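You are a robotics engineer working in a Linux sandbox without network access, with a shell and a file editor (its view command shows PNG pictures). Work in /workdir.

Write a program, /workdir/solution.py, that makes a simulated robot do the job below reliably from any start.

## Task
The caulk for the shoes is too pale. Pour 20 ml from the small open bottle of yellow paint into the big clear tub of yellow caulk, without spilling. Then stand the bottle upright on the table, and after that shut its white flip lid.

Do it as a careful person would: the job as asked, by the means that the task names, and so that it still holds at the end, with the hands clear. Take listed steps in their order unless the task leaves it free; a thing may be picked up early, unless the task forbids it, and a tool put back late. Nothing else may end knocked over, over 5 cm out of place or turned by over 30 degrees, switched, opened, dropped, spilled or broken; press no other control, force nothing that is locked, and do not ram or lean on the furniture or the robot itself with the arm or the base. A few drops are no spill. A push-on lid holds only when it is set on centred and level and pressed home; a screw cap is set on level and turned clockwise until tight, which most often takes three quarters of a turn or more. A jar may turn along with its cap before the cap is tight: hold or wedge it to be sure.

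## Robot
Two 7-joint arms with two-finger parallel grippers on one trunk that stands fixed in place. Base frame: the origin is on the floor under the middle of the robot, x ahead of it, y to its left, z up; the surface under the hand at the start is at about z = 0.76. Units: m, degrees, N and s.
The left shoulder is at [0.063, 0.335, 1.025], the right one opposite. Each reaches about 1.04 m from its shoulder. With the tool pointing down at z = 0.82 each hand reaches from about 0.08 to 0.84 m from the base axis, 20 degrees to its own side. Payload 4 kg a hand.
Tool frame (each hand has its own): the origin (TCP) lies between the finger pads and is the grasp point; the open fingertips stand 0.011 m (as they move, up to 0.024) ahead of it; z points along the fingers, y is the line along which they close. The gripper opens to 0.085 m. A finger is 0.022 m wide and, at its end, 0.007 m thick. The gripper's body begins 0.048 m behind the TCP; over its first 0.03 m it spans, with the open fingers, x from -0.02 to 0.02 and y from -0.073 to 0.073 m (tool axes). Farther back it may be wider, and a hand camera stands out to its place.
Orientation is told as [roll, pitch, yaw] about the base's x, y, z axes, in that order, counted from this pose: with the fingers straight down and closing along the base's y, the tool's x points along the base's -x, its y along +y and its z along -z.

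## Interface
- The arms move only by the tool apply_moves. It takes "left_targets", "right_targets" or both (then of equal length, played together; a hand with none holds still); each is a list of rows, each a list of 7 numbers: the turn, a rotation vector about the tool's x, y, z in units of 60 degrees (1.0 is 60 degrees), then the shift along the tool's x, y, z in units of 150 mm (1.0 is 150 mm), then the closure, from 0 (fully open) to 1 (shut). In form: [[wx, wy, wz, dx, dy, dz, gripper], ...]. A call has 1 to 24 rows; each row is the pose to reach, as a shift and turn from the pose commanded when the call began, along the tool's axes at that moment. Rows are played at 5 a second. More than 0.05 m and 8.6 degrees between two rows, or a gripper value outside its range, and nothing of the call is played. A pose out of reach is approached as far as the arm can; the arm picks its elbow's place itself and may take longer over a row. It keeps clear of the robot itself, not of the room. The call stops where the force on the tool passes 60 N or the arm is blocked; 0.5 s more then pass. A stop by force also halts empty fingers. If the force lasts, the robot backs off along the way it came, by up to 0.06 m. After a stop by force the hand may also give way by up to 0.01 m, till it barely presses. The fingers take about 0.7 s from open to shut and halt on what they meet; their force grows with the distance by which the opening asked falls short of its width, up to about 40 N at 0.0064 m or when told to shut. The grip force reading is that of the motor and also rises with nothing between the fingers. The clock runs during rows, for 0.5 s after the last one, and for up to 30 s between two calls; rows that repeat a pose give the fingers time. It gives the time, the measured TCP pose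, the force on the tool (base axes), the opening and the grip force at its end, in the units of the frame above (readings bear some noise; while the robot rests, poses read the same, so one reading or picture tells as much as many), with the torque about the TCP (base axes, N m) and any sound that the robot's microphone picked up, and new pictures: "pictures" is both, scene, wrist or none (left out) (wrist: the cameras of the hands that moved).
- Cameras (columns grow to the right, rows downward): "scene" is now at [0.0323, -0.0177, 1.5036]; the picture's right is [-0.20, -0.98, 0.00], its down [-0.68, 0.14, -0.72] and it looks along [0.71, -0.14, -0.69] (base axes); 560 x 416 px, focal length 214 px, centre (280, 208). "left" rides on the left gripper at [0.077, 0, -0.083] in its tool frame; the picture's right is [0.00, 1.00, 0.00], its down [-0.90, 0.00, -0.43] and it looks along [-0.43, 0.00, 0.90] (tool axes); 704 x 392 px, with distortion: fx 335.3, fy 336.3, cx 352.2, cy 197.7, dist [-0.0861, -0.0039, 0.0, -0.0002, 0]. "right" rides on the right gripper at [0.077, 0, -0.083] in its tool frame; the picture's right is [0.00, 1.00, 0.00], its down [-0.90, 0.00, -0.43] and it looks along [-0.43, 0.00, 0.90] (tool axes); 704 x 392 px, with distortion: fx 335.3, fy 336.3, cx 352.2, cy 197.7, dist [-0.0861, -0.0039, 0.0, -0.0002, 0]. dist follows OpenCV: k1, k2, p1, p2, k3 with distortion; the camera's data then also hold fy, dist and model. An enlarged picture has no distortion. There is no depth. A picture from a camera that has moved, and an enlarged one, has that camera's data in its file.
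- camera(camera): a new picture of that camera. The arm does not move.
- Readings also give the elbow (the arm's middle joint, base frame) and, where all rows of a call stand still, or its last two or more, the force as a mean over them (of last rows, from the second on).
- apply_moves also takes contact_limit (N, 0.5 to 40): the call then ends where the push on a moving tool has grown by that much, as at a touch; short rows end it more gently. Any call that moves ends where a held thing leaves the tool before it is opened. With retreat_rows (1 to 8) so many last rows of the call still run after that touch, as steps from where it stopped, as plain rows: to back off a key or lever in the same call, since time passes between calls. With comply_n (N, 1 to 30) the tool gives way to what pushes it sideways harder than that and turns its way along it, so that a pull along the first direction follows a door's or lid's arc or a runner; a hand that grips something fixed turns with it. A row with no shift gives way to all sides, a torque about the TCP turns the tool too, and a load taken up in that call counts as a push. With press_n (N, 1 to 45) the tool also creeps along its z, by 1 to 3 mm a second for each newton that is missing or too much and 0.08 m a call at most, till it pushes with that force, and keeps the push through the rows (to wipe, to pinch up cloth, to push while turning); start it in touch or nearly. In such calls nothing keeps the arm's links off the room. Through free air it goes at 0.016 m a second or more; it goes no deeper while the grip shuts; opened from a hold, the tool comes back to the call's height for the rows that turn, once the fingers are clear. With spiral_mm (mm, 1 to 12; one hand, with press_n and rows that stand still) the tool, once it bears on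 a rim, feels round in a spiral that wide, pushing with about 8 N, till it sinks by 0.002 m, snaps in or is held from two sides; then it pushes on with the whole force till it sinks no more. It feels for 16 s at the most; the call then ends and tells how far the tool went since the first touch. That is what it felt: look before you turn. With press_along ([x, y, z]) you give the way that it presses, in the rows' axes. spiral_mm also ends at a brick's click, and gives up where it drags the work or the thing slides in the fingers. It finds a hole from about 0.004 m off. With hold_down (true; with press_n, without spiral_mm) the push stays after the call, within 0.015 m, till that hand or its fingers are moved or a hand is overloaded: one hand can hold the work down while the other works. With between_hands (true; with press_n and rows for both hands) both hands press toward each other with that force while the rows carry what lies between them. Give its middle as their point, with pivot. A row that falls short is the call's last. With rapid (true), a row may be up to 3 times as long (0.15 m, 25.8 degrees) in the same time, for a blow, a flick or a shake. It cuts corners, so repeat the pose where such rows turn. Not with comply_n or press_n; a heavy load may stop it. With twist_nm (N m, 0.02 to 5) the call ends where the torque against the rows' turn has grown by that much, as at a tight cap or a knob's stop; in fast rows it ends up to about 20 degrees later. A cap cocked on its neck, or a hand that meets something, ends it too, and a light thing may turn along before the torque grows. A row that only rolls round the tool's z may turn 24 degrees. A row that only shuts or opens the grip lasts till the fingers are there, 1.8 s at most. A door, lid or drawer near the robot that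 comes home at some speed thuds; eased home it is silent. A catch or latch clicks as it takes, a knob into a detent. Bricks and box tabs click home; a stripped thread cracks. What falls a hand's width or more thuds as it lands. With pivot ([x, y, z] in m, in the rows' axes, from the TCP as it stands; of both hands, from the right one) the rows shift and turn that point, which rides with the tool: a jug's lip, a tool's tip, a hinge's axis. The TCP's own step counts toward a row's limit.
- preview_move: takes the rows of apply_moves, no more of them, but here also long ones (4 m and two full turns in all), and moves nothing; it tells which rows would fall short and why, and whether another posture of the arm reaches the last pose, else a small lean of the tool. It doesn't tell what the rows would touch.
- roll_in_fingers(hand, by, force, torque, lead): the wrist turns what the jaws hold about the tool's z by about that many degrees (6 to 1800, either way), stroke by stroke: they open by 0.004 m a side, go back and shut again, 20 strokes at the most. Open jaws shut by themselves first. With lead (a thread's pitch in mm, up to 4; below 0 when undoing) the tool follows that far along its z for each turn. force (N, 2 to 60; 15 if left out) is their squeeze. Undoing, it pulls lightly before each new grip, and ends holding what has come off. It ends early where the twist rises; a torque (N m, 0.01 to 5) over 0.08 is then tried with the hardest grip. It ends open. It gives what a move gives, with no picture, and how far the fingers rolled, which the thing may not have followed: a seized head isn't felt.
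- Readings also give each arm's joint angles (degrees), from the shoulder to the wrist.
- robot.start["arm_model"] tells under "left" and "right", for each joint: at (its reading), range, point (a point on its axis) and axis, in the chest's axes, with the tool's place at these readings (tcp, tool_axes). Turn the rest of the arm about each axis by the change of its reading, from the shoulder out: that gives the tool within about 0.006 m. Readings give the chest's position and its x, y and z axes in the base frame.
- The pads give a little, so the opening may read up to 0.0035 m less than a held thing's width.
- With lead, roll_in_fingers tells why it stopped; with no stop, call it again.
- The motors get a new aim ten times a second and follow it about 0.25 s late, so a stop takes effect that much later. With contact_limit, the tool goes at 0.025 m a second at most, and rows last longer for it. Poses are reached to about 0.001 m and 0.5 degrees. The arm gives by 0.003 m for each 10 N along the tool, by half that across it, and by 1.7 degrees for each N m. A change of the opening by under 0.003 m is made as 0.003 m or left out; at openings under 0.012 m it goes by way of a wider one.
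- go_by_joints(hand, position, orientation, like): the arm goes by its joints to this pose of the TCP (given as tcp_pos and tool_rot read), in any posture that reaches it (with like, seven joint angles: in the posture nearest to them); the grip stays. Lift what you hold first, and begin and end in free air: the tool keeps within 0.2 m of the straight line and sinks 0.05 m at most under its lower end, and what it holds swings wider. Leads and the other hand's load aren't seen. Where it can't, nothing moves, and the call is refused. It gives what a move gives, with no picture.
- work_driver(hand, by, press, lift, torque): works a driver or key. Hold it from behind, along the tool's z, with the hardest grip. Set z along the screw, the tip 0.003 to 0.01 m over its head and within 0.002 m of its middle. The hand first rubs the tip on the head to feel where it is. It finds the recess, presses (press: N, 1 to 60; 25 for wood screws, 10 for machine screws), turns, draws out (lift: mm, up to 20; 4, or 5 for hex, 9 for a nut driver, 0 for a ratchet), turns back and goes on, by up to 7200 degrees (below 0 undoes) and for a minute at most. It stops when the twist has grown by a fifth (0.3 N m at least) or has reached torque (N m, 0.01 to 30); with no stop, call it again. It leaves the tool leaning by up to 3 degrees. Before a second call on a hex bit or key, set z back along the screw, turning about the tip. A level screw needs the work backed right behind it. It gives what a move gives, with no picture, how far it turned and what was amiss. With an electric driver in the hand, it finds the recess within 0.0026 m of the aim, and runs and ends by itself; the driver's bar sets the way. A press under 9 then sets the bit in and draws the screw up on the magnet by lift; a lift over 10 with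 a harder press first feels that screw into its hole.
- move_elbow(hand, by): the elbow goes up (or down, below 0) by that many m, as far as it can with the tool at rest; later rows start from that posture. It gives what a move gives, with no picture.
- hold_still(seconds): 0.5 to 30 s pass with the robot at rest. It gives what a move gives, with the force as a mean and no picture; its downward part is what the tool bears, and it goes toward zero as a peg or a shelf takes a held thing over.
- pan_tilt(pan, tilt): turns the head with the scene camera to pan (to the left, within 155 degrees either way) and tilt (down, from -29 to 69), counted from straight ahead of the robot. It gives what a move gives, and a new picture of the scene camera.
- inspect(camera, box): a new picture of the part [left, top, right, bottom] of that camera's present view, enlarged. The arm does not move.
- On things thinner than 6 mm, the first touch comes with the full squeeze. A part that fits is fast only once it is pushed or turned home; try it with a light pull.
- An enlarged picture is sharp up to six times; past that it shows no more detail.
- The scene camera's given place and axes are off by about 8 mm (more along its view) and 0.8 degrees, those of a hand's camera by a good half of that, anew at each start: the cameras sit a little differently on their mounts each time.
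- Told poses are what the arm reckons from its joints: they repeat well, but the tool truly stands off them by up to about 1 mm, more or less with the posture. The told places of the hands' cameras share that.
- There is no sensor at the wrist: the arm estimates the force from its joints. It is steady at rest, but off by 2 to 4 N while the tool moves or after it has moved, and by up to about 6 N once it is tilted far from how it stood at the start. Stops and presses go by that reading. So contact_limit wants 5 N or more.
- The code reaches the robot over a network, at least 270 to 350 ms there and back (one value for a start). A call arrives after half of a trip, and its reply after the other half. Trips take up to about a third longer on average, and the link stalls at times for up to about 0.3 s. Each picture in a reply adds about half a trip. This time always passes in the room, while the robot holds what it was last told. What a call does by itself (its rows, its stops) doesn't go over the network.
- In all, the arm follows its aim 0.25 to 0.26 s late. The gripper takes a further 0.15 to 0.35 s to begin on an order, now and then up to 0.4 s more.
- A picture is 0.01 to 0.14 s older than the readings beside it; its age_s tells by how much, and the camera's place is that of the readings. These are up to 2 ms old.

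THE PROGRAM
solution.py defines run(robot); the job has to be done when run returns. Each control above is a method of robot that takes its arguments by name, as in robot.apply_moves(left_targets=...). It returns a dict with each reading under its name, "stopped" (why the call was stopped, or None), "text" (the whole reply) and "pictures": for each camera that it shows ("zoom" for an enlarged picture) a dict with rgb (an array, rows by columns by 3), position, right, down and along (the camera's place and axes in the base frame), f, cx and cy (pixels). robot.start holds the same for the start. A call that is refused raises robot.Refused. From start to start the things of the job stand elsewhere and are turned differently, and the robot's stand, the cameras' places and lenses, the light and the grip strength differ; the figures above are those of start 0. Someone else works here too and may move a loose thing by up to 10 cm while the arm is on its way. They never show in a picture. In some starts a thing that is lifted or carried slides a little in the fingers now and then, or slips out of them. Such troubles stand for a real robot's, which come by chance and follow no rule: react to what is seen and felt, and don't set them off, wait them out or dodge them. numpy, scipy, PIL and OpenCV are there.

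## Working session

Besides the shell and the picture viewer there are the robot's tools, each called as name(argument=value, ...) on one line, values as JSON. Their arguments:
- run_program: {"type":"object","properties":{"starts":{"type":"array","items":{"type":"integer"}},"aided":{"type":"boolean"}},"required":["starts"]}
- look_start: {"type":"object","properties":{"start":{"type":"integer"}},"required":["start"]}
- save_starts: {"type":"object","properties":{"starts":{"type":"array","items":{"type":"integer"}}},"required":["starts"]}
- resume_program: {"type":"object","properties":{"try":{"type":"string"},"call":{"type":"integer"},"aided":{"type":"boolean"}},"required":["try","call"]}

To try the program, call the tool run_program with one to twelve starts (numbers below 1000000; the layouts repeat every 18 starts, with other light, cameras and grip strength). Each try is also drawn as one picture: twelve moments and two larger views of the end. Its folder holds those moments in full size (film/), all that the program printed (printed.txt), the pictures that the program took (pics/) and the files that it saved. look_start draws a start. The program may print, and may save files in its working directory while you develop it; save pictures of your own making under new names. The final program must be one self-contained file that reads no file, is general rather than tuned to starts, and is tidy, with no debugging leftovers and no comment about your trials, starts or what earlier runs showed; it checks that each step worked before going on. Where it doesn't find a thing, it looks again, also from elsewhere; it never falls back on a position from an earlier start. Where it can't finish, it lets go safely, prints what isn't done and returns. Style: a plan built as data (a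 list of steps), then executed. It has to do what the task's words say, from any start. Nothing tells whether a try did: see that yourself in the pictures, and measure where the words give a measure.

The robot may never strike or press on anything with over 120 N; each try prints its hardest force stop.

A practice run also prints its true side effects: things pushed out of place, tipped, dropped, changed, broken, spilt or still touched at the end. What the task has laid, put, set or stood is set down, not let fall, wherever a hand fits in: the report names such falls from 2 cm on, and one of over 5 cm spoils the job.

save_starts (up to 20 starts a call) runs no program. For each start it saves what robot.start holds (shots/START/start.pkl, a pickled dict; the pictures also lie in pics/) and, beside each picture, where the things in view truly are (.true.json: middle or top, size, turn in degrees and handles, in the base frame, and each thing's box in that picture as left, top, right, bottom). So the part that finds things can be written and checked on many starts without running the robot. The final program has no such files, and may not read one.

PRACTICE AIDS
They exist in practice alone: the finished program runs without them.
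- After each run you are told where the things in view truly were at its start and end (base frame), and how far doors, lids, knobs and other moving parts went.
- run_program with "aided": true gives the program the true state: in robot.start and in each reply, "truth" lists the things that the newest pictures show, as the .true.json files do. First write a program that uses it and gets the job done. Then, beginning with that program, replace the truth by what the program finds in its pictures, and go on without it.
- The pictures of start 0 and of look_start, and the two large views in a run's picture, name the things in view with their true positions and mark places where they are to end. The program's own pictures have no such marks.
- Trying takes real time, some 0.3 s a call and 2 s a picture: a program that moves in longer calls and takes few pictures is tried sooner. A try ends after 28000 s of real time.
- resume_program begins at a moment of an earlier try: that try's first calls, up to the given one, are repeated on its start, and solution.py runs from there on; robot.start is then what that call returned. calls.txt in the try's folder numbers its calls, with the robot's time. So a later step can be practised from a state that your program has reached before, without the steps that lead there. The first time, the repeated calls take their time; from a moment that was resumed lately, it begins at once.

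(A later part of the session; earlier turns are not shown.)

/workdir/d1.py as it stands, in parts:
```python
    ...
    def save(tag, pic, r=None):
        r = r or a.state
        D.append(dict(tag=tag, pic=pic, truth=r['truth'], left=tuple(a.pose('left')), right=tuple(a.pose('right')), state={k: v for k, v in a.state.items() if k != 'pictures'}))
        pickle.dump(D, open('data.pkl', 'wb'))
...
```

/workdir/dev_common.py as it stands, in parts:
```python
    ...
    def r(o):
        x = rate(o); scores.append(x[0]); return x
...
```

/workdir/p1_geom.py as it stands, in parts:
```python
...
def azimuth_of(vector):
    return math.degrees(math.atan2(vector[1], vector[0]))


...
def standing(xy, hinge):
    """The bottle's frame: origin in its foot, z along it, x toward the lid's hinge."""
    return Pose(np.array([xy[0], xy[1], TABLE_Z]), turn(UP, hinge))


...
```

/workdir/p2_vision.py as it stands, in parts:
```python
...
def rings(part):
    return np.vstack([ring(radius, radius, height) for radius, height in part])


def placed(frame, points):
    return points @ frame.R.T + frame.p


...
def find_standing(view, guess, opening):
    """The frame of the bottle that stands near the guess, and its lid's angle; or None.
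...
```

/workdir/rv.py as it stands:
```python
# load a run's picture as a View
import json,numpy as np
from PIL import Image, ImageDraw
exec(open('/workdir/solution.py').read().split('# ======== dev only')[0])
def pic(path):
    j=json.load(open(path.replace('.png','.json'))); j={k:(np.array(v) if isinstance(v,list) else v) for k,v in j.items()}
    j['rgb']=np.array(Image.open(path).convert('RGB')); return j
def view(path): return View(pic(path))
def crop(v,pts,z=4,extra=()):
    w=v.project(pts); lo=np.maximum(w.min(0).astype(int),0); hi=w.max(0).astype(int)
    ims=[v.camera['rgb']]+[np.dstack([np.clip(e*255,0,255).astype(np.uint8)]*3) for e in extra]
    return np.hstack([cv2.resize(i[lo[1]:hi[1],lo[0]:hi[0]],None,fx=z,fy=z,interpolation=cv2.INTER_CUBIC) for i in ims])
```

View /tmp/m.png

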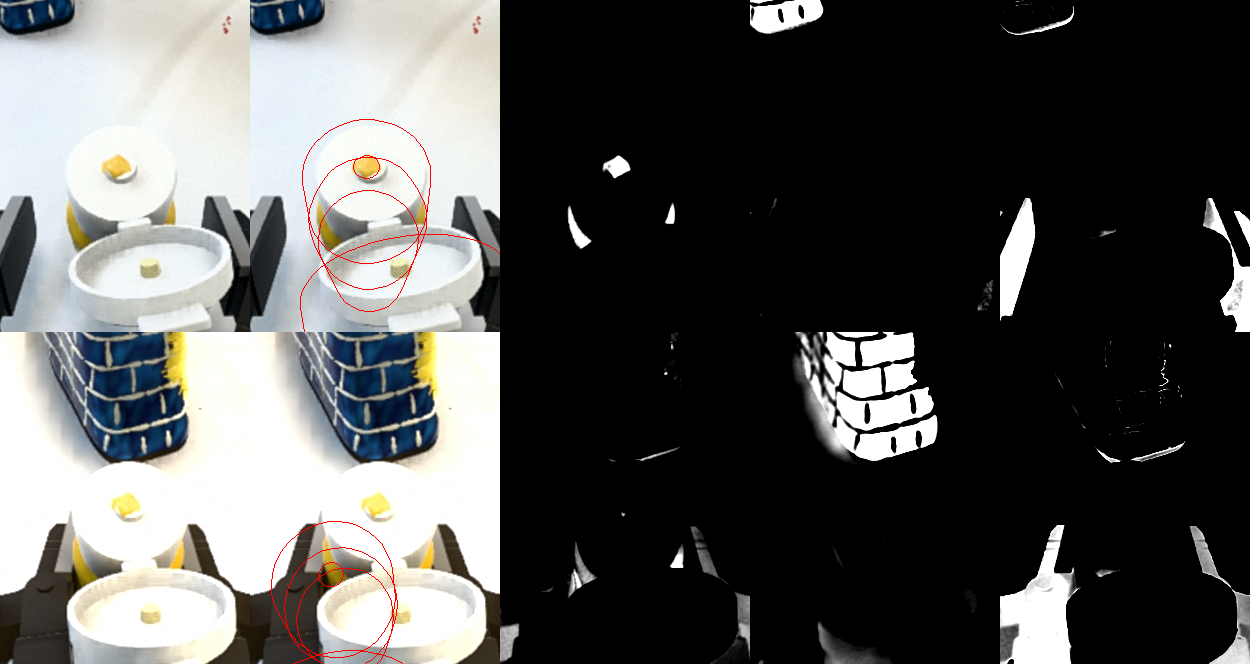

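```bash
cd /workdir && for s in 51 59; do echo "== $s"; cat runs/028_start$s/log.txt | cut -c1-150 | sed 's/array//g; s/wall [0-9]* //' | head -22; done; python3 - <<'E'
from rv import *
import glob
fs=[f for f in sorted(glob.glob('runs/028_start67/pics/*left.png')) if 0.95<pic(f)['position'][2]<1.05][:4]
ims=[]
for f in fs:
    v=view(f); g=standing([0.8,-0.006],0); r=find_standing(v,g,None); print(f,r and (round(azimuth_of(r[0].R[:,0])),r[1]))
    ims.append(cv2.resize(crop(v,placed(g,rings([(0.04,-0.01),(0.04,0.13)])),3),(320,400)))
Image.fromarray(np.hstack(ims)).save('/tmp/m.png')
E
```

```text
== 51
survey t 0-31 cpu 0.5 bottle [0.68  0.004] 0 None true ([0.685, 0.011, 0.811], -129.0, 0) around None w None
   pick see the lid -85 ease 0.58 of 10
see_lid t 31-43 cpu 1.2 bottle [0.681 0.006] -126 128 true ([0.685, 0.011, 0.811], -129.0, 0) around None w None
   pick work on the bottle (([0.54, 0.14, 0.76]), -125) ease 0.33 of 3
   pick carry the bottle to a clear spot (-70, -70) ease 0.31 of 1
   grip t 109.5 z 0.8266 (([0.541, 0.138, 0.823]), 9) ([0.539, 0.143, 0.82], 3) 0.03
bring t 43-122 cpu 10.7 bottle [0.535 0.144] -133 150 true ([0.537, 0.149, 0.811], -137.0, 0) around None w None
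   pick pour -70 ease 0.41 of 1
weigh t 122-295 cpu 1.6 bottle [0.528 0.133] -136 150 true ([0.532, 0.135, 0.811], -138.0, 0) around -70 w 0.59
   pick fake [ 0.66 -0.18  0.76] ease 0.07 of 5
   pick watch the tub 70 ease 1.00 of 1
   pick pour -75 ease 0.06 of 5
   grip t 313.4 z 0.8551 (([0.527, 0.136, 0.85 ]), 4) ([0.527, 0.137, 0.849], 4) 0.03
   grip t 317.1 z 0.8749 (([0.527, 0.137, 0.87 ]), 4) ([0.527, 0.137, 0.868], 4) 0.03
   grip t 319.8 z 0.8946 (([0.528, 0.136, 0.89 ]), 5) ([0.527, 0.138, 0.888], 4) 0.03
   grip t 322.4 z 0.9146 (([0.529, 0.134, 0.909]), 7) ([0.528, 0.137, 0.908], 4) 0.03
   grip t 327.0 z 0.9893 (([0.528, 0.135, 0.984]), 5) ([0.527, 0.137, 0.983], 3) 0.03
   grip t 333.2 z 0.9905 (([ 0.653, -0.181,  0.985]), 1) ([0.652, -0.179, 0.984], 2) 0.03
   DIP [105.58, 1] took 0 w 0.59 lean 5.8
   grip t 346.7 z 0.99 (([ 0.648, -0.168,  0.987]), 5) ([0.649, -0.175, 0.983], 3) 0.03
   grip t 354.9 z 0.865 (([0.524, 0.144, 0.859]), 6) ([0.525, 0.142, 0.857], 9) 0.03
pour t 295-367 cpu 7.5 bottle [0.522 0.139] -139 150 true ([0.526, 0.139, 0.811], -137.0, 0) around -70 w None
== 59
survey t 0-33 cpu 0.5 bottle [0.64 0.04] 0 None true ([0.64, 0.039, 0.811], 174.0, 0) around None w None
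   pick see the lid -100 ease 0.64 of 4
see_lid t 33-52 cpu 1.0 bottle [0.639 0.037] 174 128 true ([0.64, 0.039, 0.811], 174.0, 0) around None w None
   pick work on the bottle (([0.54, 0.18, 0.76]), -140) ease 0.31 of 59
   pick carry the bottle to a clear spot (-100, -55) ease 0.57 of 1
bring t 52-112 cpu 13.1 bottle [0.542 0.176] -141 128 true ([0.541, 0.179, 0.811], -141.0, 0) around None w None
   pick pour -70 ease 0.41 of 1
weigh t 112-281 cpu 1.4 bottle [0.542 0.168] -135 150 true ([0.544, 0.167, 0.811], -138.0, 0) around -70 w 0.5476923076923077
   pick fake [ 0.58 -0.18  0.76] ease 0.30 of 2
   pick watch the tub 70 ease 1.00 of 1
   pick pour -90 ease 0.44 of 5
   grip t 309.7 z 0.9903 (([ 0.572, -0.184,  0.985]), 8) ([0.572, -0.181, 0.985], 3) 0.03
   DIP [104.59, 1] took 0 w 0.5476923076923077 lean 7.2
   grip t 320.8 z 0.9899 (([ 0.572, -0.178,  0.986]), 3) ([0.572, -0.177, 0.985], 5) 0.03
   grip t 329.2 z 0.8645 (([0.541, 0.17 , 0.861]), 6) ([0.541, 0.171, 0.858], 4) 0.03
pour t 281-339 cpu 6.7 bottle [0.539 0.175] -138 150 true ([0.541, 0.172, 0.811], -137.0, 0) around -70 w None
weigh t 339-495 cpu 1.2 bottle [0.541 0.164] -135 150 true ([0.542, 0.164, 0.811], -137.0, 0) around -70 w 0.3672222222222222
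   pick fake [ 0.58 -0.18  0.76] ease 0.45 of 2
   pick watch the tub 70 ease 1.00 of 1
   pick pour -90 ease 0.46 of 1
   grip t 518.3 z 0.9905 (([0.541, 0.165, 0.986]), 5) ([0.541, 0.165, 0.985], 2) 0.03
   grip t 524.5 z 0.9877 (([ 0.572, -0.177,  0.985]), 2) ([0.572, -0.178, 0.982], 1) 0.03
runs/028_start67/pics/021_left.png (-93, None)
runs/028_start67/pics/022_left.png (-93, 56)
runs/028_start67/pics/023_left.png (-93, 56)
runs/028_start67/pics/024_left.png (-93, None)
```

View /tmp/m.png

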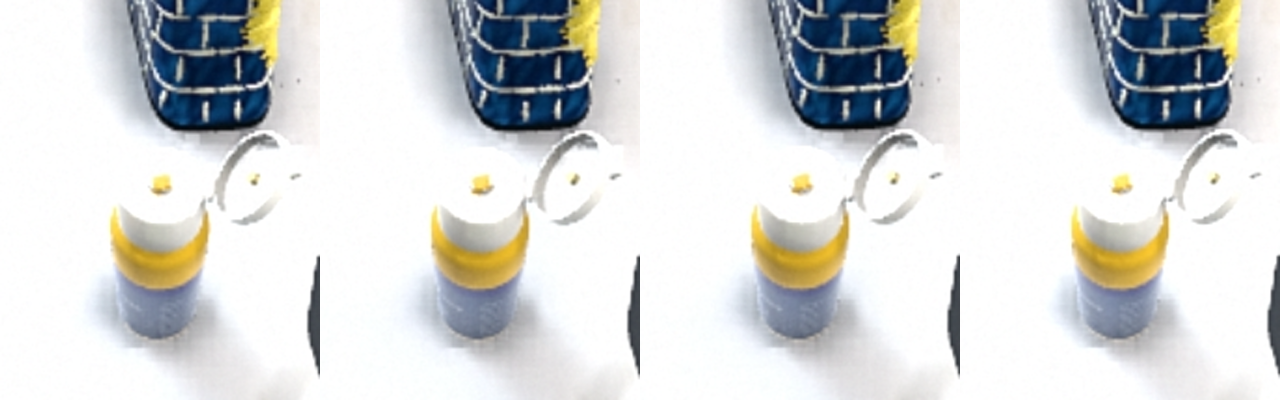

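```bash
cd /workdir && ls && wc -l p*.py dev*.py && cat build.sh && cat p1_geom.py
```

```text
base.py
build.sh
c1.py
cal.json
d1.py
d2.py
dev_cal.py
dev_common.py
dev_lid.py
dev_nopour.py
ds.py
e1.py
e2.py
e3.py
e4.py
e5.py
e6.py
e7.py
exp.json
f1.py
f2.py
fit.npy
kin.py
lib.py
mont.py
p1_geom.py
p2_vision.py
p3_plan.py
p3b_arms.py
p4_job.py
pics
plan_lib.py
runs
rv.py
shots
solution.py
start0
t1.py
t10.py
t11.py
t12.py
t13.py
t14.py
t15.py
t16.py
t17.py
t18.py
t2.py
t3.py
t4.py
t5.py
t6.py
t7.py
t8.py
t9.py
tab.py
truth_lib.py
w1.py
  141 p1_geom.py
  335 p2_vision.py
  156 p3_plan.py
   97 p3b_arms.py
  466 p4_job.py
  276 plan_lib.py
   25 dev_cal.py
   62 dev_common.py
   21 dev_lid.py
   27 dev_nopour.py
 1606 total
#!/bin/sh
# build.sh [dev files...]
cd /workdir; { cat p1_geom.py; echo; cat p2_vision.py; echo; echo; cat p3_plan.py p3b_arms.py p4_job.py; for f in "$@"; do cat $f; done; } > solution.py; python3 -m pyflakes solution.py 2>/dev/null | head; python3 -c "import ast;ast.parse(open('solution.py').read())"
"""Pour 20 ml of paint into the tub of caulk, stand the bottle on the table and shut its lid.

The left hand handles the bottle, the right hand watches the tub and shuts the lid.  The bottle
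is opaque, so the paint is measured by weight, before and after the pour.
"""
import contextlib
import itertools
import math
from collections import namedtuple

import cv2
import numpy as np
from scipy.optimize import minimize
from scipy.spatial import cKDTree
from scipy.spatial.transform import Rotation

HOLDER, HELPER = 'left', 'right'
TABLE_Z = 0.76

# The things of the job (m); heights count from their feet.
BOTTLE_RADIUS, CAP_RADIUS, BOTTLE_HEIGHT = 0.0158, 0.0148, 0.102
TUB_HALF_AXES, TUB_HEIGHT = (0.095, 0.058), 0.136

UP = np.array([0.0, 0.0, 1.0])
FINGERS_DOWN = np.diag([-1.0, 1.0, -1.0])


class Trouble(Exception):
    """A step did not work out."""


# ---------------------------------------------------------------- geometry

Pose = namedtuple('Pose', 'p R')


def heading(azimuth):
    return np.array([math.cos(math.radians(azimuth)), math.sin(math.radians(azimuth)), 0.0])


def azimuth_of(vector):
    return math.degrees(math.atan2(vector[1], vector[0]))


def wrap(angle):
    return (angle + 180.0) % 360.0 - 180.0


def turn(axis, degrees):
    return cv2.Rodrigues(np.asarray(axis, float) / np.linalg.norm(axis) * math.radians(degrees))[0]


def turn_between(first, second):
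    """The rotation vector (degrees, base axes) that takes one orientation to another."""
    return np.degrees(Rotation.from_matrix(second @ first.T).as_rotvec())


def aim(azimuth, dip):
    """Tool axes with the fingers along an azimuth, `dip` degrees under level, the camera on top."""
    z = heading(azimuth) * math.cos(math.radians(dip)) - UP * math.sin(math.radians(dip))
    y = heading(azimuth - 90)
    return np.column_stack([np.cross(y, z), y, z])


def compose(outer, inner):
    return Pose(outer.p + outer.R @ inner.p, outer.R @ inner.R)


def invert(pose):
    return Pose(-pose.R.T @ pose.p, pose.R.T)


def shifted(pose, by):
    return Pose(pose.p + by, pose.R)


def at_height(pose, z):
    return shifted(pose, UP * (z - pose.p[2]))


def backed_off(pose, distance):
    return shifted(pose, -distance * pose.R[:, 2])


def standing(xy, hinge):
    """The bottle's frame: origin in its foot, z along it, x toward the lid's hinge."""
    return Pose(np.array([xy[0], xy[1], TABLE_Z]), turn(UP, hinge))


def lean_of(pose):
    return math.degrees(math.acos(np.clip(pose.R[2, 2], -1, 1)))


def through(poses, step, degrees):
    """Poses along straight lines through the given ones, without the first."""
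    path = []
    for a, b in zip(poses, poses[1:]):
        swing = turn_between(a.R, b.R)
        n = max(1, math.ceil(np.linalg.norm(b.p - a.p) / step), math.ceil(np.linalg.norm(swing) / degrees))
        for share in np.arange(1, n + 1) / n:
            path.append(Pose(a.p + (b.p - a.p) * share, cv2.Rodrigues(np.radians(swing) * share)[0] @ a.R))
    return path


class Kinematics:
    """The joints of one arm, in the base frame; angles in radians."""

    def __init__(self, start, hand):
        model = start['arm_model'][hand]
        chest, origin = np.array(start['chest axes']).T, np.array(start['chest position'])
        self.at = np.radians(model['at'])
        self.low, self.high = np.radians(model['range']).T
        self.points = np.array(model['point']) @ chest.T + origin
        axes = np.array(model['axis']) @ chest.T
        self.axes = axes / np.linalg.norm(axes, axis=1)[:, None]
        self.tool = Pose(chest @ model['tcp'] + origin,
                         Rotation.from_matrix(chest @ np.array(model['tool_axes']).T).as_matrix())

    def forward(self, q):
        """The tool's pose, and a point on each joint's axis with that axis."""
        R, t = np.eye(3), np.zeros(3)
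        points, axes = np.zeros((7, 3)), np.zeros((7, 3))
        for i, change in enumerate(q - self.at):
            points[i], axes[i] = R @ self.points[i] + t, R @ self.axes[i]
            R = R @ cv2.Rodrigues(self.axes[i] * change)[0]
            t = points[i] - R @ self.points[i]
        return compose(Pose(t, R), self.tool), points, axes

    def solve(self, goal, q, rounds=25):
        """The posture near q that reaches the goal, with its joints' places; None if there is none."""
        for _ in range(rounds):
            tool, points, axes = self.forward(q)
            error = np.concatenate([goal.p - tool.p, 0.3 * cv2.Rodrigues(goal.R @ tool.R.T)[0].ravel()])
            if np.linalg.norm(error) < 2e-3:
                return q, points
            jacobian = np.vstack([np.cross(axes, tool.p - points).T, 0.3 * axes.T])
            change = jacobian.T @ np.linalg.solve(jacobian @ jacobian.T + 1e-4 * np.eye(6), error)
            q = np.clip(q + change * min(1.0, 0.5 / np.abs(change).max()), self.low, self.high)
        return None
```

```bash
cd /workdir && cat p2_vision.py
```

```text
# ---------------------------------------------------------------- seeing

# The bottle's parts as rings (radius, height), in the order in which they hide each other from above.
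LABEL = [(BOTTLE_RADIUS, 0.003), (BOTTLE_RADIUS, 0.057)]
BAND = [(BOTTLE_RADIUS, 0.057), (BOTTLE_RADIUS, 0.0755), (0.013, 0.0837)]
CAP = [(0.0148, 0.0837), (0.0133, 0.0998)]
NOZZLE = [(0.0026, 0.1015)]
LID = [(0.0130, 0.0), (0.0133, 0.0044)]
HINGE = (0.0148, 0, 0.1005)
LID_OPENINGS = (128, 150, 139, 116, 104, 92, 80, 68, 56)
CAULK = (0.083, 0.047, 0.07)
WORK_AREA = ((0.22, 1.06), (-0.46, 0.56))
VOXEL = 0.015
BURNT_OUT = 251
BALL = np.array([corner for corner in itertools.product((-1, 0, 1), repeat=3) if any(corner)])
BALL = BALL / np.linalg.norm(BALL, axis=1)[:, None]


def ramp(value, low, high):
    return np.clip((value - low) / (high - low), 0, 1)


def ring(half_length, half_width, height, count=40):
    angles = np.linspace(0, 2 * math.pi, count, endpoint=False)
    return np.column_stack([half_length * np.cos(angles), half_width * np.sin(angles), np.full(count, height)])


def rings(part):
    return np.vstack([ring(radius, radius, height) for radius, height in part])


def placed(frame, points):
    return points @ frame.R.T + frame.p


def table_grid(step):
    """Points of the table's plane over the work area, as rows by columns by 3."""
    x, y = np.meshgrid(*(np.arange(low, high, step) for low, high in WORK_AREA), indexing='ij')
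    return np.dstack([x, y, np.full_like(x, TABLE_Z)])


def disc(radius):
    return cv2.getStructuringElement(cv2.MORPH_ELLIPSE, (2 * round(radius) + 1,) * 2)


class View:
    """A picture with its camera, and how well each pixel fits each colour, balanced on the white table."""

    def __init__(self, picture):
        self.camera, self.position = picture, picture['position']
        rgb = cv2.GaussianBlur(picture['rgb'].astype(np.float32), (0, 0), 0.7)
        pixels = rgb[::4, ::4].reshape(-1, 3)
        least, most = pixels.min(axis=1), pixels.max(axis=1)
        white = (least > 0.7 * most) & (least > 0.6 * np.percentile(least, 90)) & (most < BURNT_OUT)
        white = np.median(pixels[white & (least >= np.median(least[white]))], axis=0)
        red, green, blue = cv2.split(rgb / np.maximum(white, 1))
        most, least = np.maximum(np.maximum(red, green), blue), np.minimum(np.minimum(red, green), blue)
        yellowness = (np.minimum(red, green) - blue) / (np.minimum(red, green) + 0.1)
        greenish = ramp(green / (red + 1e-3), 0.84, 0.90)
        self.grey = (red + green + blue) / 3
        self.yellow = ramp(yellowness, 0.12, 0.42)
        self.orange = self.yellow * (1 - greenish) * ramp(green / (red + 1e-3), 0.55, 0.65)
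        self.lemon = ramp(yellowness, 0.25, 0.5) * greenish * ramp(green, 0.55, 0.75) * (green < 1.03 * red)
        self.blue = ramp((blue - (red + green) / 2) / (blue + 0.1), 0.08, 0.2)
        self.dark = (1 - ramp(most, 0.25, 0.35)) * (1 - self.blue) * (1 - self.yellow)
        self.pale = ((least > 0.5) & (least > 0.78 * most)).astype(np.float32)

    def project(self, points):
        camera = self.camera
        rays = (points - self.position) @ np.array([camera['right'], camera['down'], camera['along']]).T
        flat = rays[..., :2] / np.maximum(rays[..., 2:], 1e-3)
        square = np.minimum((flat ** 2).sum(axis=-1, keepdims=True), 2.5)
        k1, k2 = camera.get('dist', (0, 0))[:2]
        focal = [camera['f'], camera.get('fy', camera['f'])]
        return flat * (1 + k1 * square + k2 * square ** 2) * focal + [camera['cx'] - 0.5, camera['cy'] - 0.5]

    def sample(self, image, points):
        """An image's values where points appear in it; 0 outside of it."""
        where = np.clip(self.project(points), -9, 9999).astype(np.float32)
        values = cv2.remap(image, where.reshape(-1, where.shape[-2], 2), None, cv2.INTER_LINEAR)
        return values.reshape(where.shape[:-1])

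    def fill(self, canvas, points, value, corner=(0, 0), zoom=1):
        """Paints the outline of a convex body."""
        where = (np.clip(self.project(points), -999, 1999) - corner + 0.5) * zoom - 0.5
        cv2.fillConvexPoly(canvas, cv2.convexHull(np.round(where * 16).astype(np.int32)), value, shift=4)
        return canvas


class Window:
    """The part of a view round some points, enlarged, with what each kind of surface gains at each pixel."""

    def __init__(self, view, points, gains):
        where = view.project(points)
        self.view = view
        self.corner = np.clip(where.min(axis=0), 0, np.array(view.grey.shape[::-1]) - 2).astype(int)
        (left, top), (right, bottom) = self.corner, np.maximum(where.max(axis=0).astype(int), self.corner + 2)
        self.zoom = int(np.clip(250 / np.ptp(where, axis=0).max(), 1, 4))
        self.gains = [cv2.resize(gain[top:bottom, left:right], None, fx=self.zoom, fy=self.zoom) for gain in gains]

    def draw(self, bodies):
        """Each pixel's body, counted from 1; later bodies hide earlier ones."""
        canvas = np.zeros(self.gains[0].shape, np.uint8)
        for number, points in enumerate(bodies, 1):
            self.view.fill(canvas, points, number, self.corner, self.zoom)
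        return canvas


def climb(merit, steps):
    """The arguments near zero at which `merit` is highest, searched with steps of the given sizes."""
    best = np.zeros(len(steps))
    for size in (1.0, 0.3):
        simplex = np.vstack([best, best + size * np.eye(len(steps))])
        best = minimize(lambda x: -merit(x * steps), best, method='Nelder-Mead',
                        options=dict(initial_simplex=simplex, xatol=0.02, fatol=np.inf, maxfev=250)).x
    return best * steps


def bottle_signs(view, grid):
    """For each spot of the table, how much the view looks like the bottle standing there."""
    front = (view.position - grid) * [1, 1, 0]
    front *= BOTTLE_RADIUS / np.linalg.norm(front, axis=-1, keepdims=True)
    side = np.cross(UP, front)

    def mean(image, *offsets):
        return np.mean([view.sample(image, grid + offset) for offset in offsets], axis=0)

    label = mean(view.blue, *(0.8 * front + s * side + z * UP for s in (-0.6, 0, 0.6) for z in (0.015, 0.03, 0.048)))
    band = mean(view.orange, *(0.9 * front + s * side + z * UP for s in (-0.4, 0.4) for z in (0.066, 0.074)))
    cap = mean(view.pale, 0.8 * front + 0.095 * UP, 0.6 * front + BOTTLE_HEIGHT * UP)
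    beside = [mean(np.maximum(view.blue, view.orange), *(s * side + z * UP for z in (0.02, 0.045, 0.07))) for s in (-1.7, 1.7)]
    return np.sqrt(label * band) * (0.5 + 0.5 * cap) * (1 - np.minimum(*beside))


def spot_bottle(views):
    """Roughly where the bottle stands, or None."""
    step = 0.004
    grid = table_grid(step)
    signs = [bottle_signs(view, grid) for view in views]
    votes = sum(cv2.dilate(sign, disc(0.014 / step)) + 0.3 * sign for sign in signs)
    best = np.unravel_index(votes.argmax(), votes.shape)
    return grid[best] if votes[best] > 0.8 else None


def lid_frame(bottle, opening):
    """The lid's frame: origin in the middle of its rim, z toward its top."""
    hinge = Pose(np.array(HINGE), turn([0, 1, 0], opening))
    return compose(compose(bottle, hinge), Pose(np.array([-HINGE[0], 0, 0]), np.eye(3)))


def fit_standing(view, guess, opening):
    """The standing bottle's frame as the view has it, and the share of its band that shows where it should."""
    parts = [placed(guess, rings(part)) for part in (LABEL, BAND, CAP, NOZZLE)]
    parts.append(placed(lid_frame(guess, opening), 1.1 * rings(LID)))
    seen, white = 1 - view.dark, -0.5 * view.orange
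    gains = [0.3 * seen * (2 * view.blue - 0.7), seen * (2 * view.orange - 1), white, 4 * (2 * view.yellow - 1), white]
    window = Window(view, placed(guess, rings([(0.042, -0.01), (0.038, 0.115)])), gains)

    def shown(shift):
        drawn = window.draw([part + shift for part in parts])
        return [gain[drawn == number] for number, gain in enumerate(window.gains, 1)]

    def merit(shift):
        gains = shown(shift)
        return sum(gain.sum() for gain in gains) + 0.5 * np.maximum(gains[1], 0).sum()

    steps = np.arange(-0.015, 0.016, 0.003)
    first = max((right * view.camera['right'] + down * view.camera['down'] for right in steps for down in steps), key=merit)
    shift = first + climb(lambda change: merit(first + change), np.full(3, 0.003))
    band = shown(shift)[1]
    on_table = abs(guess.p[2] + shift[2] - TABLE_Z) < 0.025
    return shifted(guess, shift), on_table * (band > 0).sum() / max(50, (np.abs(band) > 0.1).sum())


def onto_table(view, bottle):
    """A standing bottle's frame, moved along the line of sight until it stands on the table."""
    sight = bottle.p + 0.08 * UP - view.position
    return shifted(bottle, sight * (TABLE_Z - bottle.p[2]) / sight[2])


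class Edges:
    """The faint outlines of the white cap and lid in a view."""

    def __init__(self, view, bottle):
        self.view = view
        mm = 0.001 * view.camera['f'] / np.linalg.norm(placed(bottle, UP * BOTTLE_HEIGHT) - view.position)
        grey = cv2.GaussianBlur(np.log(view.grey + 0.3), (0, 0), 0.35 * mm)
        self.slopes = [cv2.Sobel(grey, cv2.CV_32F, *order) * mm / 8 for order in ((1, 0), (0, 1))]
        self.pin = cv2.GaussianBlur(cv2.dilate(view.yellow * (1 - view.orange), disc(2 * mm)), (0, 0), mm)

    def along(self, frames, part):
        """For each frame, how well the part's rings lie on edges that run their way."""
        circles = np.array([placed(frame, rings(part)) for frame in frames]).reshape(len(frames), len(part), -1, 3)
        where = self.view.project(circles)
        way = np.roll(where, 1, axis=2) - np.roll(where, -1, axis=2)
        way /= np.linalg.norm(way, axis=3, keepdims=True) + 1e-6
        dx, dy = (self.view.sample(slope, circles) for slope in self.slopes)
        across, lengthwise = np.abs(dx * way[..., 1] - dy * way[..., 0]), np.abs(dx * way[..., 0] + dy * way[..., 1])
        return ((across - 1.5 * lengthwise) / (np.hypot(dx, dy) + 0.02)).mean(axis=(1, 2))

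    def lid(self, bottles, opening):
        """For each frame of the bottle, how much the view looks like its lid at that opening."""
        lid = lid_frame(Pose(np.zeros(3), np.eye(3)), opening)
        lids = [compose(bottle, lid) for bottle in bottles]
        return self.along(lids, LID) + 0.15 * self.view.sample(self.pin, np.array([lid.p for lid in lids]))


def fit_lid(view, guess, opening):
    """The bottle's frame turned toward a hinge near the guessed one, the lid's angle and how plainly the lid shows."""
    edges = Edges(view, guess)
    frames = [Pose(guess.p, turn(UP, angle) @ guess.R) for angle in range(-33, 34, 3)]
    signs = np.array([edges.lid(frames, angle) - 0.1 * (angle != opening) for angle in LID_OPENINGS])
    angle, frame = np.unravel_index(signs.argmax(), signs.shape)
    return frames[frame], LID_OPENINGS[angle], signs.max()


def find_standing(view, guess, opening):
    """The frame of the bottle that stands near the guess, and its lid's angle; or None.

    The frame lies a little off the table, by the camera's error.  An angle of None says that the
    hinge's side is not known.
    """
    fits = []
    for hinge in range(0, 360, 45) if opening is None else [0]:
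        angle = LID_OPENINGS[0] if opening is None else opening
        frame, share = fit_standing(view, Pose(guess.p, turn(UP, hinge) @ guess.R), angle)
        sign = 0
        if angle > 0:
            turned, found, sign = fit_lid(view, frame, angle)
            if sign > 0.1:
                angle = found
                frame, share = fit_standing(view, turned, angle)
        fits.append((sign + share, share, frame, angle))
    merit, share, frame, angle = max(fits, key=lambda fit: fit[0])
    rivals = [fit[0] for fit in fits if np.linalg.norm(turn_between(fit[2].R, frame.R)) > 35]
    if opening is None and merit < max(share + 0.15, max(rivals) + 0.07):
        angle = None
    return (frame, angle) if share > 0.55 else None


def nozzle_signs(view, points):
    """How much the view looks like the spot of paint on the white cap at each of the points."""
    near = points[:, None] + ring(0.0016, 0.0016, 0, 8)
    around = points[:, None] + ring(0.008, 0.008, -0.002, 16)
    paint = view.sample(0.7 * view.yellow + 0.3 * view.orange, near).mean(axis=1)
    return paint * view.sample(view.pale, around).mean(axis=1) ** 2


def fit_held(view, tool, guess, opening):
    """The frame of the bottle between the pads, where it may have slid and swivelled from the guess; or None."""
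    top = UP * NOZZLE[0][1]
    sight = placed(guess, top) - view.position
    sights = np.array([turn(tool.R[:, 1], angle) @ sight for angle in np.arange(-30, 30, 0.25)])
    signs = cv2.GaussianBlur(nozzle_signs(view, view.position + sights), (1, 0), 0, sigmaY=4).ravel()
    if signs.max() < 0.15:
        return None
    sight = sights[signs.argmax()]
    edges = Edges(view, guess)

    def frame(farther, swivel, aside):
        axes = turn(tool.R[:, 1], swivel) @ guess.R
        return Pose(view.position + turn(tool.R[:, 1], aside) @ sight * (1 + farther) - axes @ top, axes)

    def merits(changes):
        frames = [frame(*change) for change in changes]
        shoulder, cap = (view.sample(view.orange, np.array([placed(frame, rings([part])) for frame in frames]))
                         for part in ((0.0155, 0.079), (0.0146, 0.0862)))
        return edges.along(frames, CAP[1:]) + edges.lid(frames, opening) + 1.5 * (shoulder - cap).mean(axis=1)

    changes = np.array(list(itertools.product(np.arange(-0.2, 0.8, 0.025), range(-24, 25, 3), (-0.6, 0, 0.6))))
    peaks = np.array([first + climb(lambda change: merits([first + change])[0], np.array([0.02, 2, 0.3]))
                      for first in changes[np.argsort(-merits(changes))[:6]]])
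    fits = merits(peaks)
    return frame(*peaks[fits.argmax()]) if fits.max() > 0.4 else None


def find_tub(views):
    """The tub's frame, with x along its long axis, from the caulk seen through its mouth; or None."""
    step = 0.008
    grid = table_grid(step)
    caulk = sum(cv2.GaussianBlur(view.sample(view.lemon, grid + UP * CAULK[2]), (0, 0), 0.03 / step) for view in views)
    rough = grid[np.unravel_index(caulk.argmax(), caulk.shape)]
    around = rough + rings([(0.13, 0.04), (0.13, TUB_HEIGHT)])
    windows = [Window(view, around, [(1 - view.dark) * (1 - view.blue) * (2 * view.lemon - 1)]) for view in views]

    def shown(x, y, yaw):
        tub = standing(rough + [x, y, 0], yaw)
        surface, mouth = placed(tub, ring(*CAULK)), placed(tub, ring(*TUB_HALF_AXES, TUB_HEIGHT))
        return [window.gains[0][(window.draw([surface]) & window.draw([mouth])) > 0] for window in windows]

    def merit(place):
        return sum(gains.sum() / window.gains[0].size for gains, window in zip(shown(*place), windows))

    first = np.array([0, 0, max(range(0, 180, 20), key=lambda yaw: merit([0, 0, yaw]))])
    x, y, yaw = first + climb(lambda change: merit(first + change), np.array([0.012, 0.012, 12]))
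    share = max((gains > 0).sum() / max(100, (np.abs(gains) > 0.2).sum()) for gains in shown(x, y, yaw))
    return standing(rough + [x, y, 0], yaw) if share > 0.6 else None


class Clutter:
    """The space over the table that no camera has seen through, and the table's bare parts."""

    def __init__(self):
        self.ground = table_grid(VOXEL)
        self.cells = self.ground + (np.arange(18) + 0.3)[:, None, None, None] * VOXEL * UP
        self.free = np.zeros(self.cells.shape[:-1], bool)

    def add(self, view, robot_balls):
        """Frees the cells behind which the view shows the white table."""
        table = cv2.erode(view.pale, disc(0.007 * view.camera['f'] / (view.position[2] - TABLE_Z)))
        for centre, radius in zip(*robot_balls):
            if (centre - view.position) @ view.camera['along'] > radius + 0.02:
                view.fill(table, centre + 1.4 * radius * BALL, 0)
        self.free |= view.sample(table, self.cells) > 0.5

    def table(self):
        """The ground cells from the table's front edge on."""
        rows = np.maximum.accumulate(self.free[0].mean(axis=1) > 0.7)
        return np.broadcast_to(rows[:, None], self.free[0].shape)

    def forget(self, points):
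        """Frees the ground under things that are known by themselves."""
        self.free[:3] |= cKDTree(points[:, :2]).query(self.ground[..., :2])[0] < 0.03

    def is_bare(self, spot):
        near = np.linalg.norm(self.ground - spot, axis=2) < 0.045
        return near.any() and (self.free[:3].all(axis=0) & self.table())[near].all()

    def points(self):
        """The cells that may be filled, built up from the table."""
        filled = (~self.free).astype(np.uint8)
        filled[0] = cv2.morphologyEx(filled[0] & self.table(), cv2.MORPH_OPEN, disc(1))
        for level in range(1, len(filled)):
            filled[level] &= cv2.dilate(filled[level - 1], disc(level % 3 == 1))
        return self.cells[filled > 0]
```

```bash
cd /workdir && cat p3_plan.py p3b_arms.py
```

```text
# ---------------------------------------------------------------- choosing poses and postures

GRIP_HEIGHT = 0.055
APPROACH = 0.075
GRIP_DIP = 30
CARRY_Z, TRAVEL_Z = 0.99, 1.08
FINGER_EDGE = (-0.011, 0, 0.024)

# Balls (x, y, z, radius in the tool frame) that cover a hand from the knuckles to the wrist.
PALM_BALLS = [[0, 0, -0.065, 0.025], [0.077, 0, -0.095, 0.026], [0.055, 0.025, -0.155, 0.028],
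              [0.055, -0.025, -0.155, 0.028], *([0, 0, z, 0.045] for z in (-0.105, -0.145, -0.19, -0.24, -0.3))]
LINK_RADIUS = 0.055

# Postures (degrees) to start a search from: elbow up, turned in and out, the wrist bent either way.
SEEDS = [[0, 50, 0, 110, 30, -55, -20], [25, 55, 30, 110, 40, -70, -45], [-20, 50, -35, 110, 60, -55, -20],
         [15, 50, -35, 110, -40, -60, 45], [0, 55, 0, 100, 90, -60, -60], [35, 30, 20, 105, -70, 40, 80]]


def hand_balls(pose, opening):
    finger = [(0.008 + opening / 2, 0.005, 0.014), (0.023 + opening / 3, -0.025, 0.018), (0.043 + opening / 8, -0.06, 0.022)]
    balls = np.array([[0, side * y, z, radius] for side in (-1, 1) for y, z, radius in finger] + PALM_BALLS)
    return placed(pose, balls[:, :3]), balls[:, 3]


def arm_balls(pose, joints, opening):
    """Balls over the hand, the forearm and the outer half of the upper arm."""
    centres, radii = hand_balls(pose, opening)
    shoulder, elbow, wrist = joints[1], joints[3], joints[5]
    links = np.vstack([np.linspace(wrist, elbow, 6), np.linspace(elbow, (elbow + shoulder) / 2, 4)[1:]])
    return np.vstack([centres, links]), np.concatenate([radii, np.full(len(links), LINK_RADIUS)])


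def skin(centres, radii):
    """Points on the surfaces of balls."""
    return (centres[:, None] + radii[:, None, None] * BALL).reshape(-1, 3)


def tub_points(tub):
    """Points on the tub's wall and over its mouth."""
    rim = ring(*TUB_HALF_AXES, 0, 60)
    wall = [rim * (0.8 + 0.2 * share) + UP * TUB_HEIGHT * share for share in np.linspace(0.1, 1, 10)]
    mouth = [rim * share + UP * TUB_HEIGHT for share in (0.2, 0.5, 0.75)]
    return placed(tub, np.vstack(wall + mouth))


class Room:
    """What an arm, its fingers so far open, must keep off: the table and clouds of points."""

    def __init__(self, *clouds, opening=0.064):
        self.tree, self.opening = cKDTree(np.vstack(clouds)), opening

    def gap(self, centres, radii):
        return min((self.tree.query(centres)[0] - radii).min(), (centres[:, 2] - radii).min() - TABLE_Z + 0.01)

    def hand_gap(self, poses):
        balls = [hand_balls(pose, self.opening) for pose in poses]
        return self.gap(np.vstack([centres for centres, _ in balls]), np.concatenate([radii for _, radii in balls]))

    def bottle_gap(self, frames):
        middles = np.array([[0, 0, 0.02], [0, 0, 0.055], [0, 0, 0.09], [0.026, 0, 0.113]])
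        return self.tree.query(np.vstack([placed(frame, middles) for frame in frames]))[0].min() - 0.018


def ease(kinematics, room, path, q, straight_wrist_ok=False):
    """How comfortably an arm follows a path from posture q (1 is ample, 0 is not at all), and its last posture."""
    worst = 1.0
    for pose in path:
        found = kinematics.solve(pose, q, rounds=8)
        if found is None or np.abs(found[0] - q).max() > math.radians(45):
            return -1.0, q
        q, joints = found
        to_limits = math.degrees(min((q - kinematics.low).min(), (kinematics.high - q).min()))
        wrist_bend = 1.0 if straight_wrist_ok else 0.25 + abs(math.degrees(q[5])) / 60
        elbow_height = (joints[3, 2] - TABLE_Z - 0.12) / 0.2
        gap = room.gap(*arm_balls(pose, joints, room.opening))
        worst = min(worst, to_limits / 12, wrist_bend, elbow_height, gap / 0.035)
        if worst <= 0:
            break
    return worst, q


def best_posture(kinematics, room, poses, straight_wrist_ok=False):
    """The posture at the first of the poses from which the rest are easiest to follow: (ease, posture)."""
    path = poses[:1] + through(poses, 0.06, 15)
    best = (-1.0, None)
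    if room.hand_gap(path) <= 0:
        return best
    for seed in SEEDS:
        found = kinematics.solve(poses[0], np.radians(seed))
        if found is not None:
            score = ease(kinematics, room, path, found[0], straight_wrist_ok)[0]
            if score > best[0]:
                best = (score, found[0])
            if score >= 1:
                break
    return best


def pick(options, rate, what, good=0.9, least=0.15):
    """The first option that rates well, else the best one; `rate` gives (ease, detail)."""
    best = (least, None, None)
    for option in options:
        score, detail = rate(option)
        if score > best[0]:
            best = (score, option, detail)
        if score >= good:
            break
    if best[1] is None:
        raise Trouble(f'found no safe way to {what}')
    return best[1:]


def grip_pose(bottle, azimuth):
    return Pose(bottle.p + UP * GRIP_HEIGHT, aim(azimuth, GRIP_DIP))


def way_in(grip):
    """From above, down to a spot behind the bottle and on to the grip."""
    ready = backed_off(grip, APPROACH)
    return [at_height(ready, TRAVEL_Z), ready, grip]


def ways_across(start, end):
    """Ways to carry the bottle from one grip pose to another: low and straight, low round a corner, or high."""
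    low = [shifted(start, UP * 0.012), shifted(end, UP * 0.012)]
    corners = [Pose(np.array([first.p[0], second.p[1], first.p[2]]), through(low, 9, 999)[0].R)
               for first, second in (low, low[::-1])]
    return [low, *([low[0], corner, low[1]] for corner in corners),
            [low[0], at_height(start, CARRY_Z), at_height(end, CARRY_Z), low[1]]]


def lid_stroke(bottle, dip):
    """Poses of shut fingers that come under the open lid and swing it nearly shut.

    The fingers' lowest edge follows points given in mm toward the hinge and up, from the top of the cap.
    """
    axes = aim(azimuth_of(bottle.R[:, 0]) + 180, dip)
    edge = [(84, 195), (77, 54), (69, -4), (56, -2), (49, 4), (44, 8), (37, 12), (29, 15), (21, 16), (13, 15), (1, 13.5)]
    return [Pose(placed(bottle, np.array([out / 1000, 0, BOTTLE_HEIGHT + up / 1000])) - axes @ FINGER_EDGE, axes)
            for out, up in edge]


def pouring_pose(tub, held, azimuth, tilt):
    """The tool's pose with the cap over the tub's middle and the bottle tipped to the hand's left."""
    facing = azimuth_of(held.R.T[:, 2])
    bottle = Pose(np.zeros(3), turn(heading(azimuth), -tilt) @ turn(UP, azimuth - facing))
    tool = compose(bottle, invert(held))
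    cap = bottle.R[:, 2] * BOTTLE_HEIGHT
    return at_height(shifted(tool, tub.p - cap - 0.008 * heading(azimuth + 90)), CARRY_Z)


def watching_pose(tub, azimuth):
    """A pose from which the helper's camera looks steeply down into the tub."""
    return Pose(tub.p + UP * 0.36 - 0.17 * heading(azimuth), aim(azimuth, 45))


# ---------------------------------------------------------------- moving

class Arms:
    """The robot's controls in terms of base-frame poses."""

    def __init__(self, robot):
        self.robot = robot
        self.state = robot.start
        self.kinematics = {hand: Kinematics(robot.start, hand) for hand in (HOLDER, HELPER)}
        self.aimed = {hand: self.pose(hand) for hand in (HOLDER, HELPER)}
        self.closure = {hand: 0.0 for hand in (HOLDER, HELPER)}
        self.heard = ''

    def pose(self, hand):
        tilt = Rotation.from_euler('xyz', self.state[f'{hand}_tool_rot'], degrees=True).as_matrix()
        return Pose(np.array(self.state[f'{hand}_tcp_pos']), tilt @ FINGERS_DOWN)

    def joints(self, hand):
        return np.radians(self.state[f'{hand}_joint angles'])

    def opening(self, hand):
        return self.state[f'{hand}_gripper_width']

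    def balls(self, *hands):
        """Balls over these arms as they stand: (centres, radii)."""
        balls = [arm_balls(*self.kinematics[hand].forward(self.joints(hand))[:2], self.opening(hand)) for hand in hands]
        return np.vstack([centres for centres, _ in balls]), np.concatenate([radii for _, radii in balls])

    def call(self, control, **arguments):
        """Runs a control that gives readings; a refusal comes back as a stop."""
        try:
            self.state = getattr(self.robot, control)(**arguments)
        except self.robot.Refused as refusal:
            self.state = dict(self.robot.hold_still(seconds=0.5), stopped=f'refused: {refusal}')
        self.heard += ' '.join(line for line in self.state['text'].splitlines() if line.startswith('heard'))
        return self.state

    def rest(self, seconds):
        return self.call('hold_still', seconds=seconds)

    def is_at(self, hand, pose, distance, degrees):
        now = self.pose(hand)
        return np.linalg.norm(now.p - pose.p) < distance and np.linalg.norm(turn_between(now.R, pose.R)) < degrees

    def play(self, hand, path, closures=None, **options):
        """One call of apply_moves, a row for each pose; tells why it stopped, or None."""
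        origin = invert(self.aimed[hand])
        closures = closures or [self.closure[hand]] * len(path)
        rows = []
        for pose, closure in zip(path, closures):
            change = compose(origin, pose)
            row = np.concatenate([turn_between(np.eye(3), change.R) / 60, change.p / 0.15, [closure]])
            rows.append(np.round(row, 6).tolist())
        stopped = self.call('apply_moves', **{f'{hand}_targets': rows}, **options)['stopped']
        self.closure[hand] = closures[-1]
        arrived = not stopped and self.is_at(hand, path[-1], 0.004, 1.5)
        self.aimed[hand] = path[-1] if arrived else self.pose(hand)
        return stopped

    def move(self, hand, *goals, step=0.035, degrees=7.0, rows=24):
        """Straight lines through the goals; the hand has to get there."""
        for _ in range(3):
            path = through([self.aimed[hand], *goals], step, degrees)
            for first in range(0, len(path), rows):
                part = path[first:first + rows]
                stopped = self.play(hand, part)
                if stopped or not self.is_at(hand, part[-1], 0.012, 3.0):
                    raise Trouble(f'the {hand} arm did not get through: {stopped or "it fell short"}')
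            if self.is_at(hand, goals[-1], 0.004, 1.5):
                return
            goals = goals[-1:]

    def set_fingers(self, hand, closure):
        self.play(hand, [self.aimed[hand]], [closure])

    def travel(self, hand, goal, posture):
        """Up to free air, then by the joints to a goal there."""
        if self.pose(hand).p[2] < TRAVEL_Z - 0.01:
            self.move(hand, at_height(self.aimed[hand], TRAVEL_Z))
        orientation = Rotation.from_matrix(goal.R @ FINGERS_DOWN).as_euler('xyz', degrees=True)
        stopped = self.call('go_by_joints', hand=hand, position=goal.p.tolist(), orientation=orientation.tolist(),
                            like=np.degrees(posture).tolist())['stopped']
        arrived = not stopped and self.is_at(hand, goal, 0.004, 1.5)
        self.aimed[hand] = goal if arrived else self.pose(hand)
        if not arrived:
            self.move(hand, goal)

    def look(self, camera):
        """A view from a camera; where much of it is burnt out, the best exposed of a few."""
        def burnt(picture):
            return (picture['rgb'].max(axis=2) >= BURNT_OUT).mean()

        pictures = []
        while len(pictures) < 4 and all(burnt(picture) > 0.15 for picture in pictures):
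            pictures.append(self.robot.camera(camera=camera)['pictures'][camera])
        return View(min(pictures, key=burnt))
```

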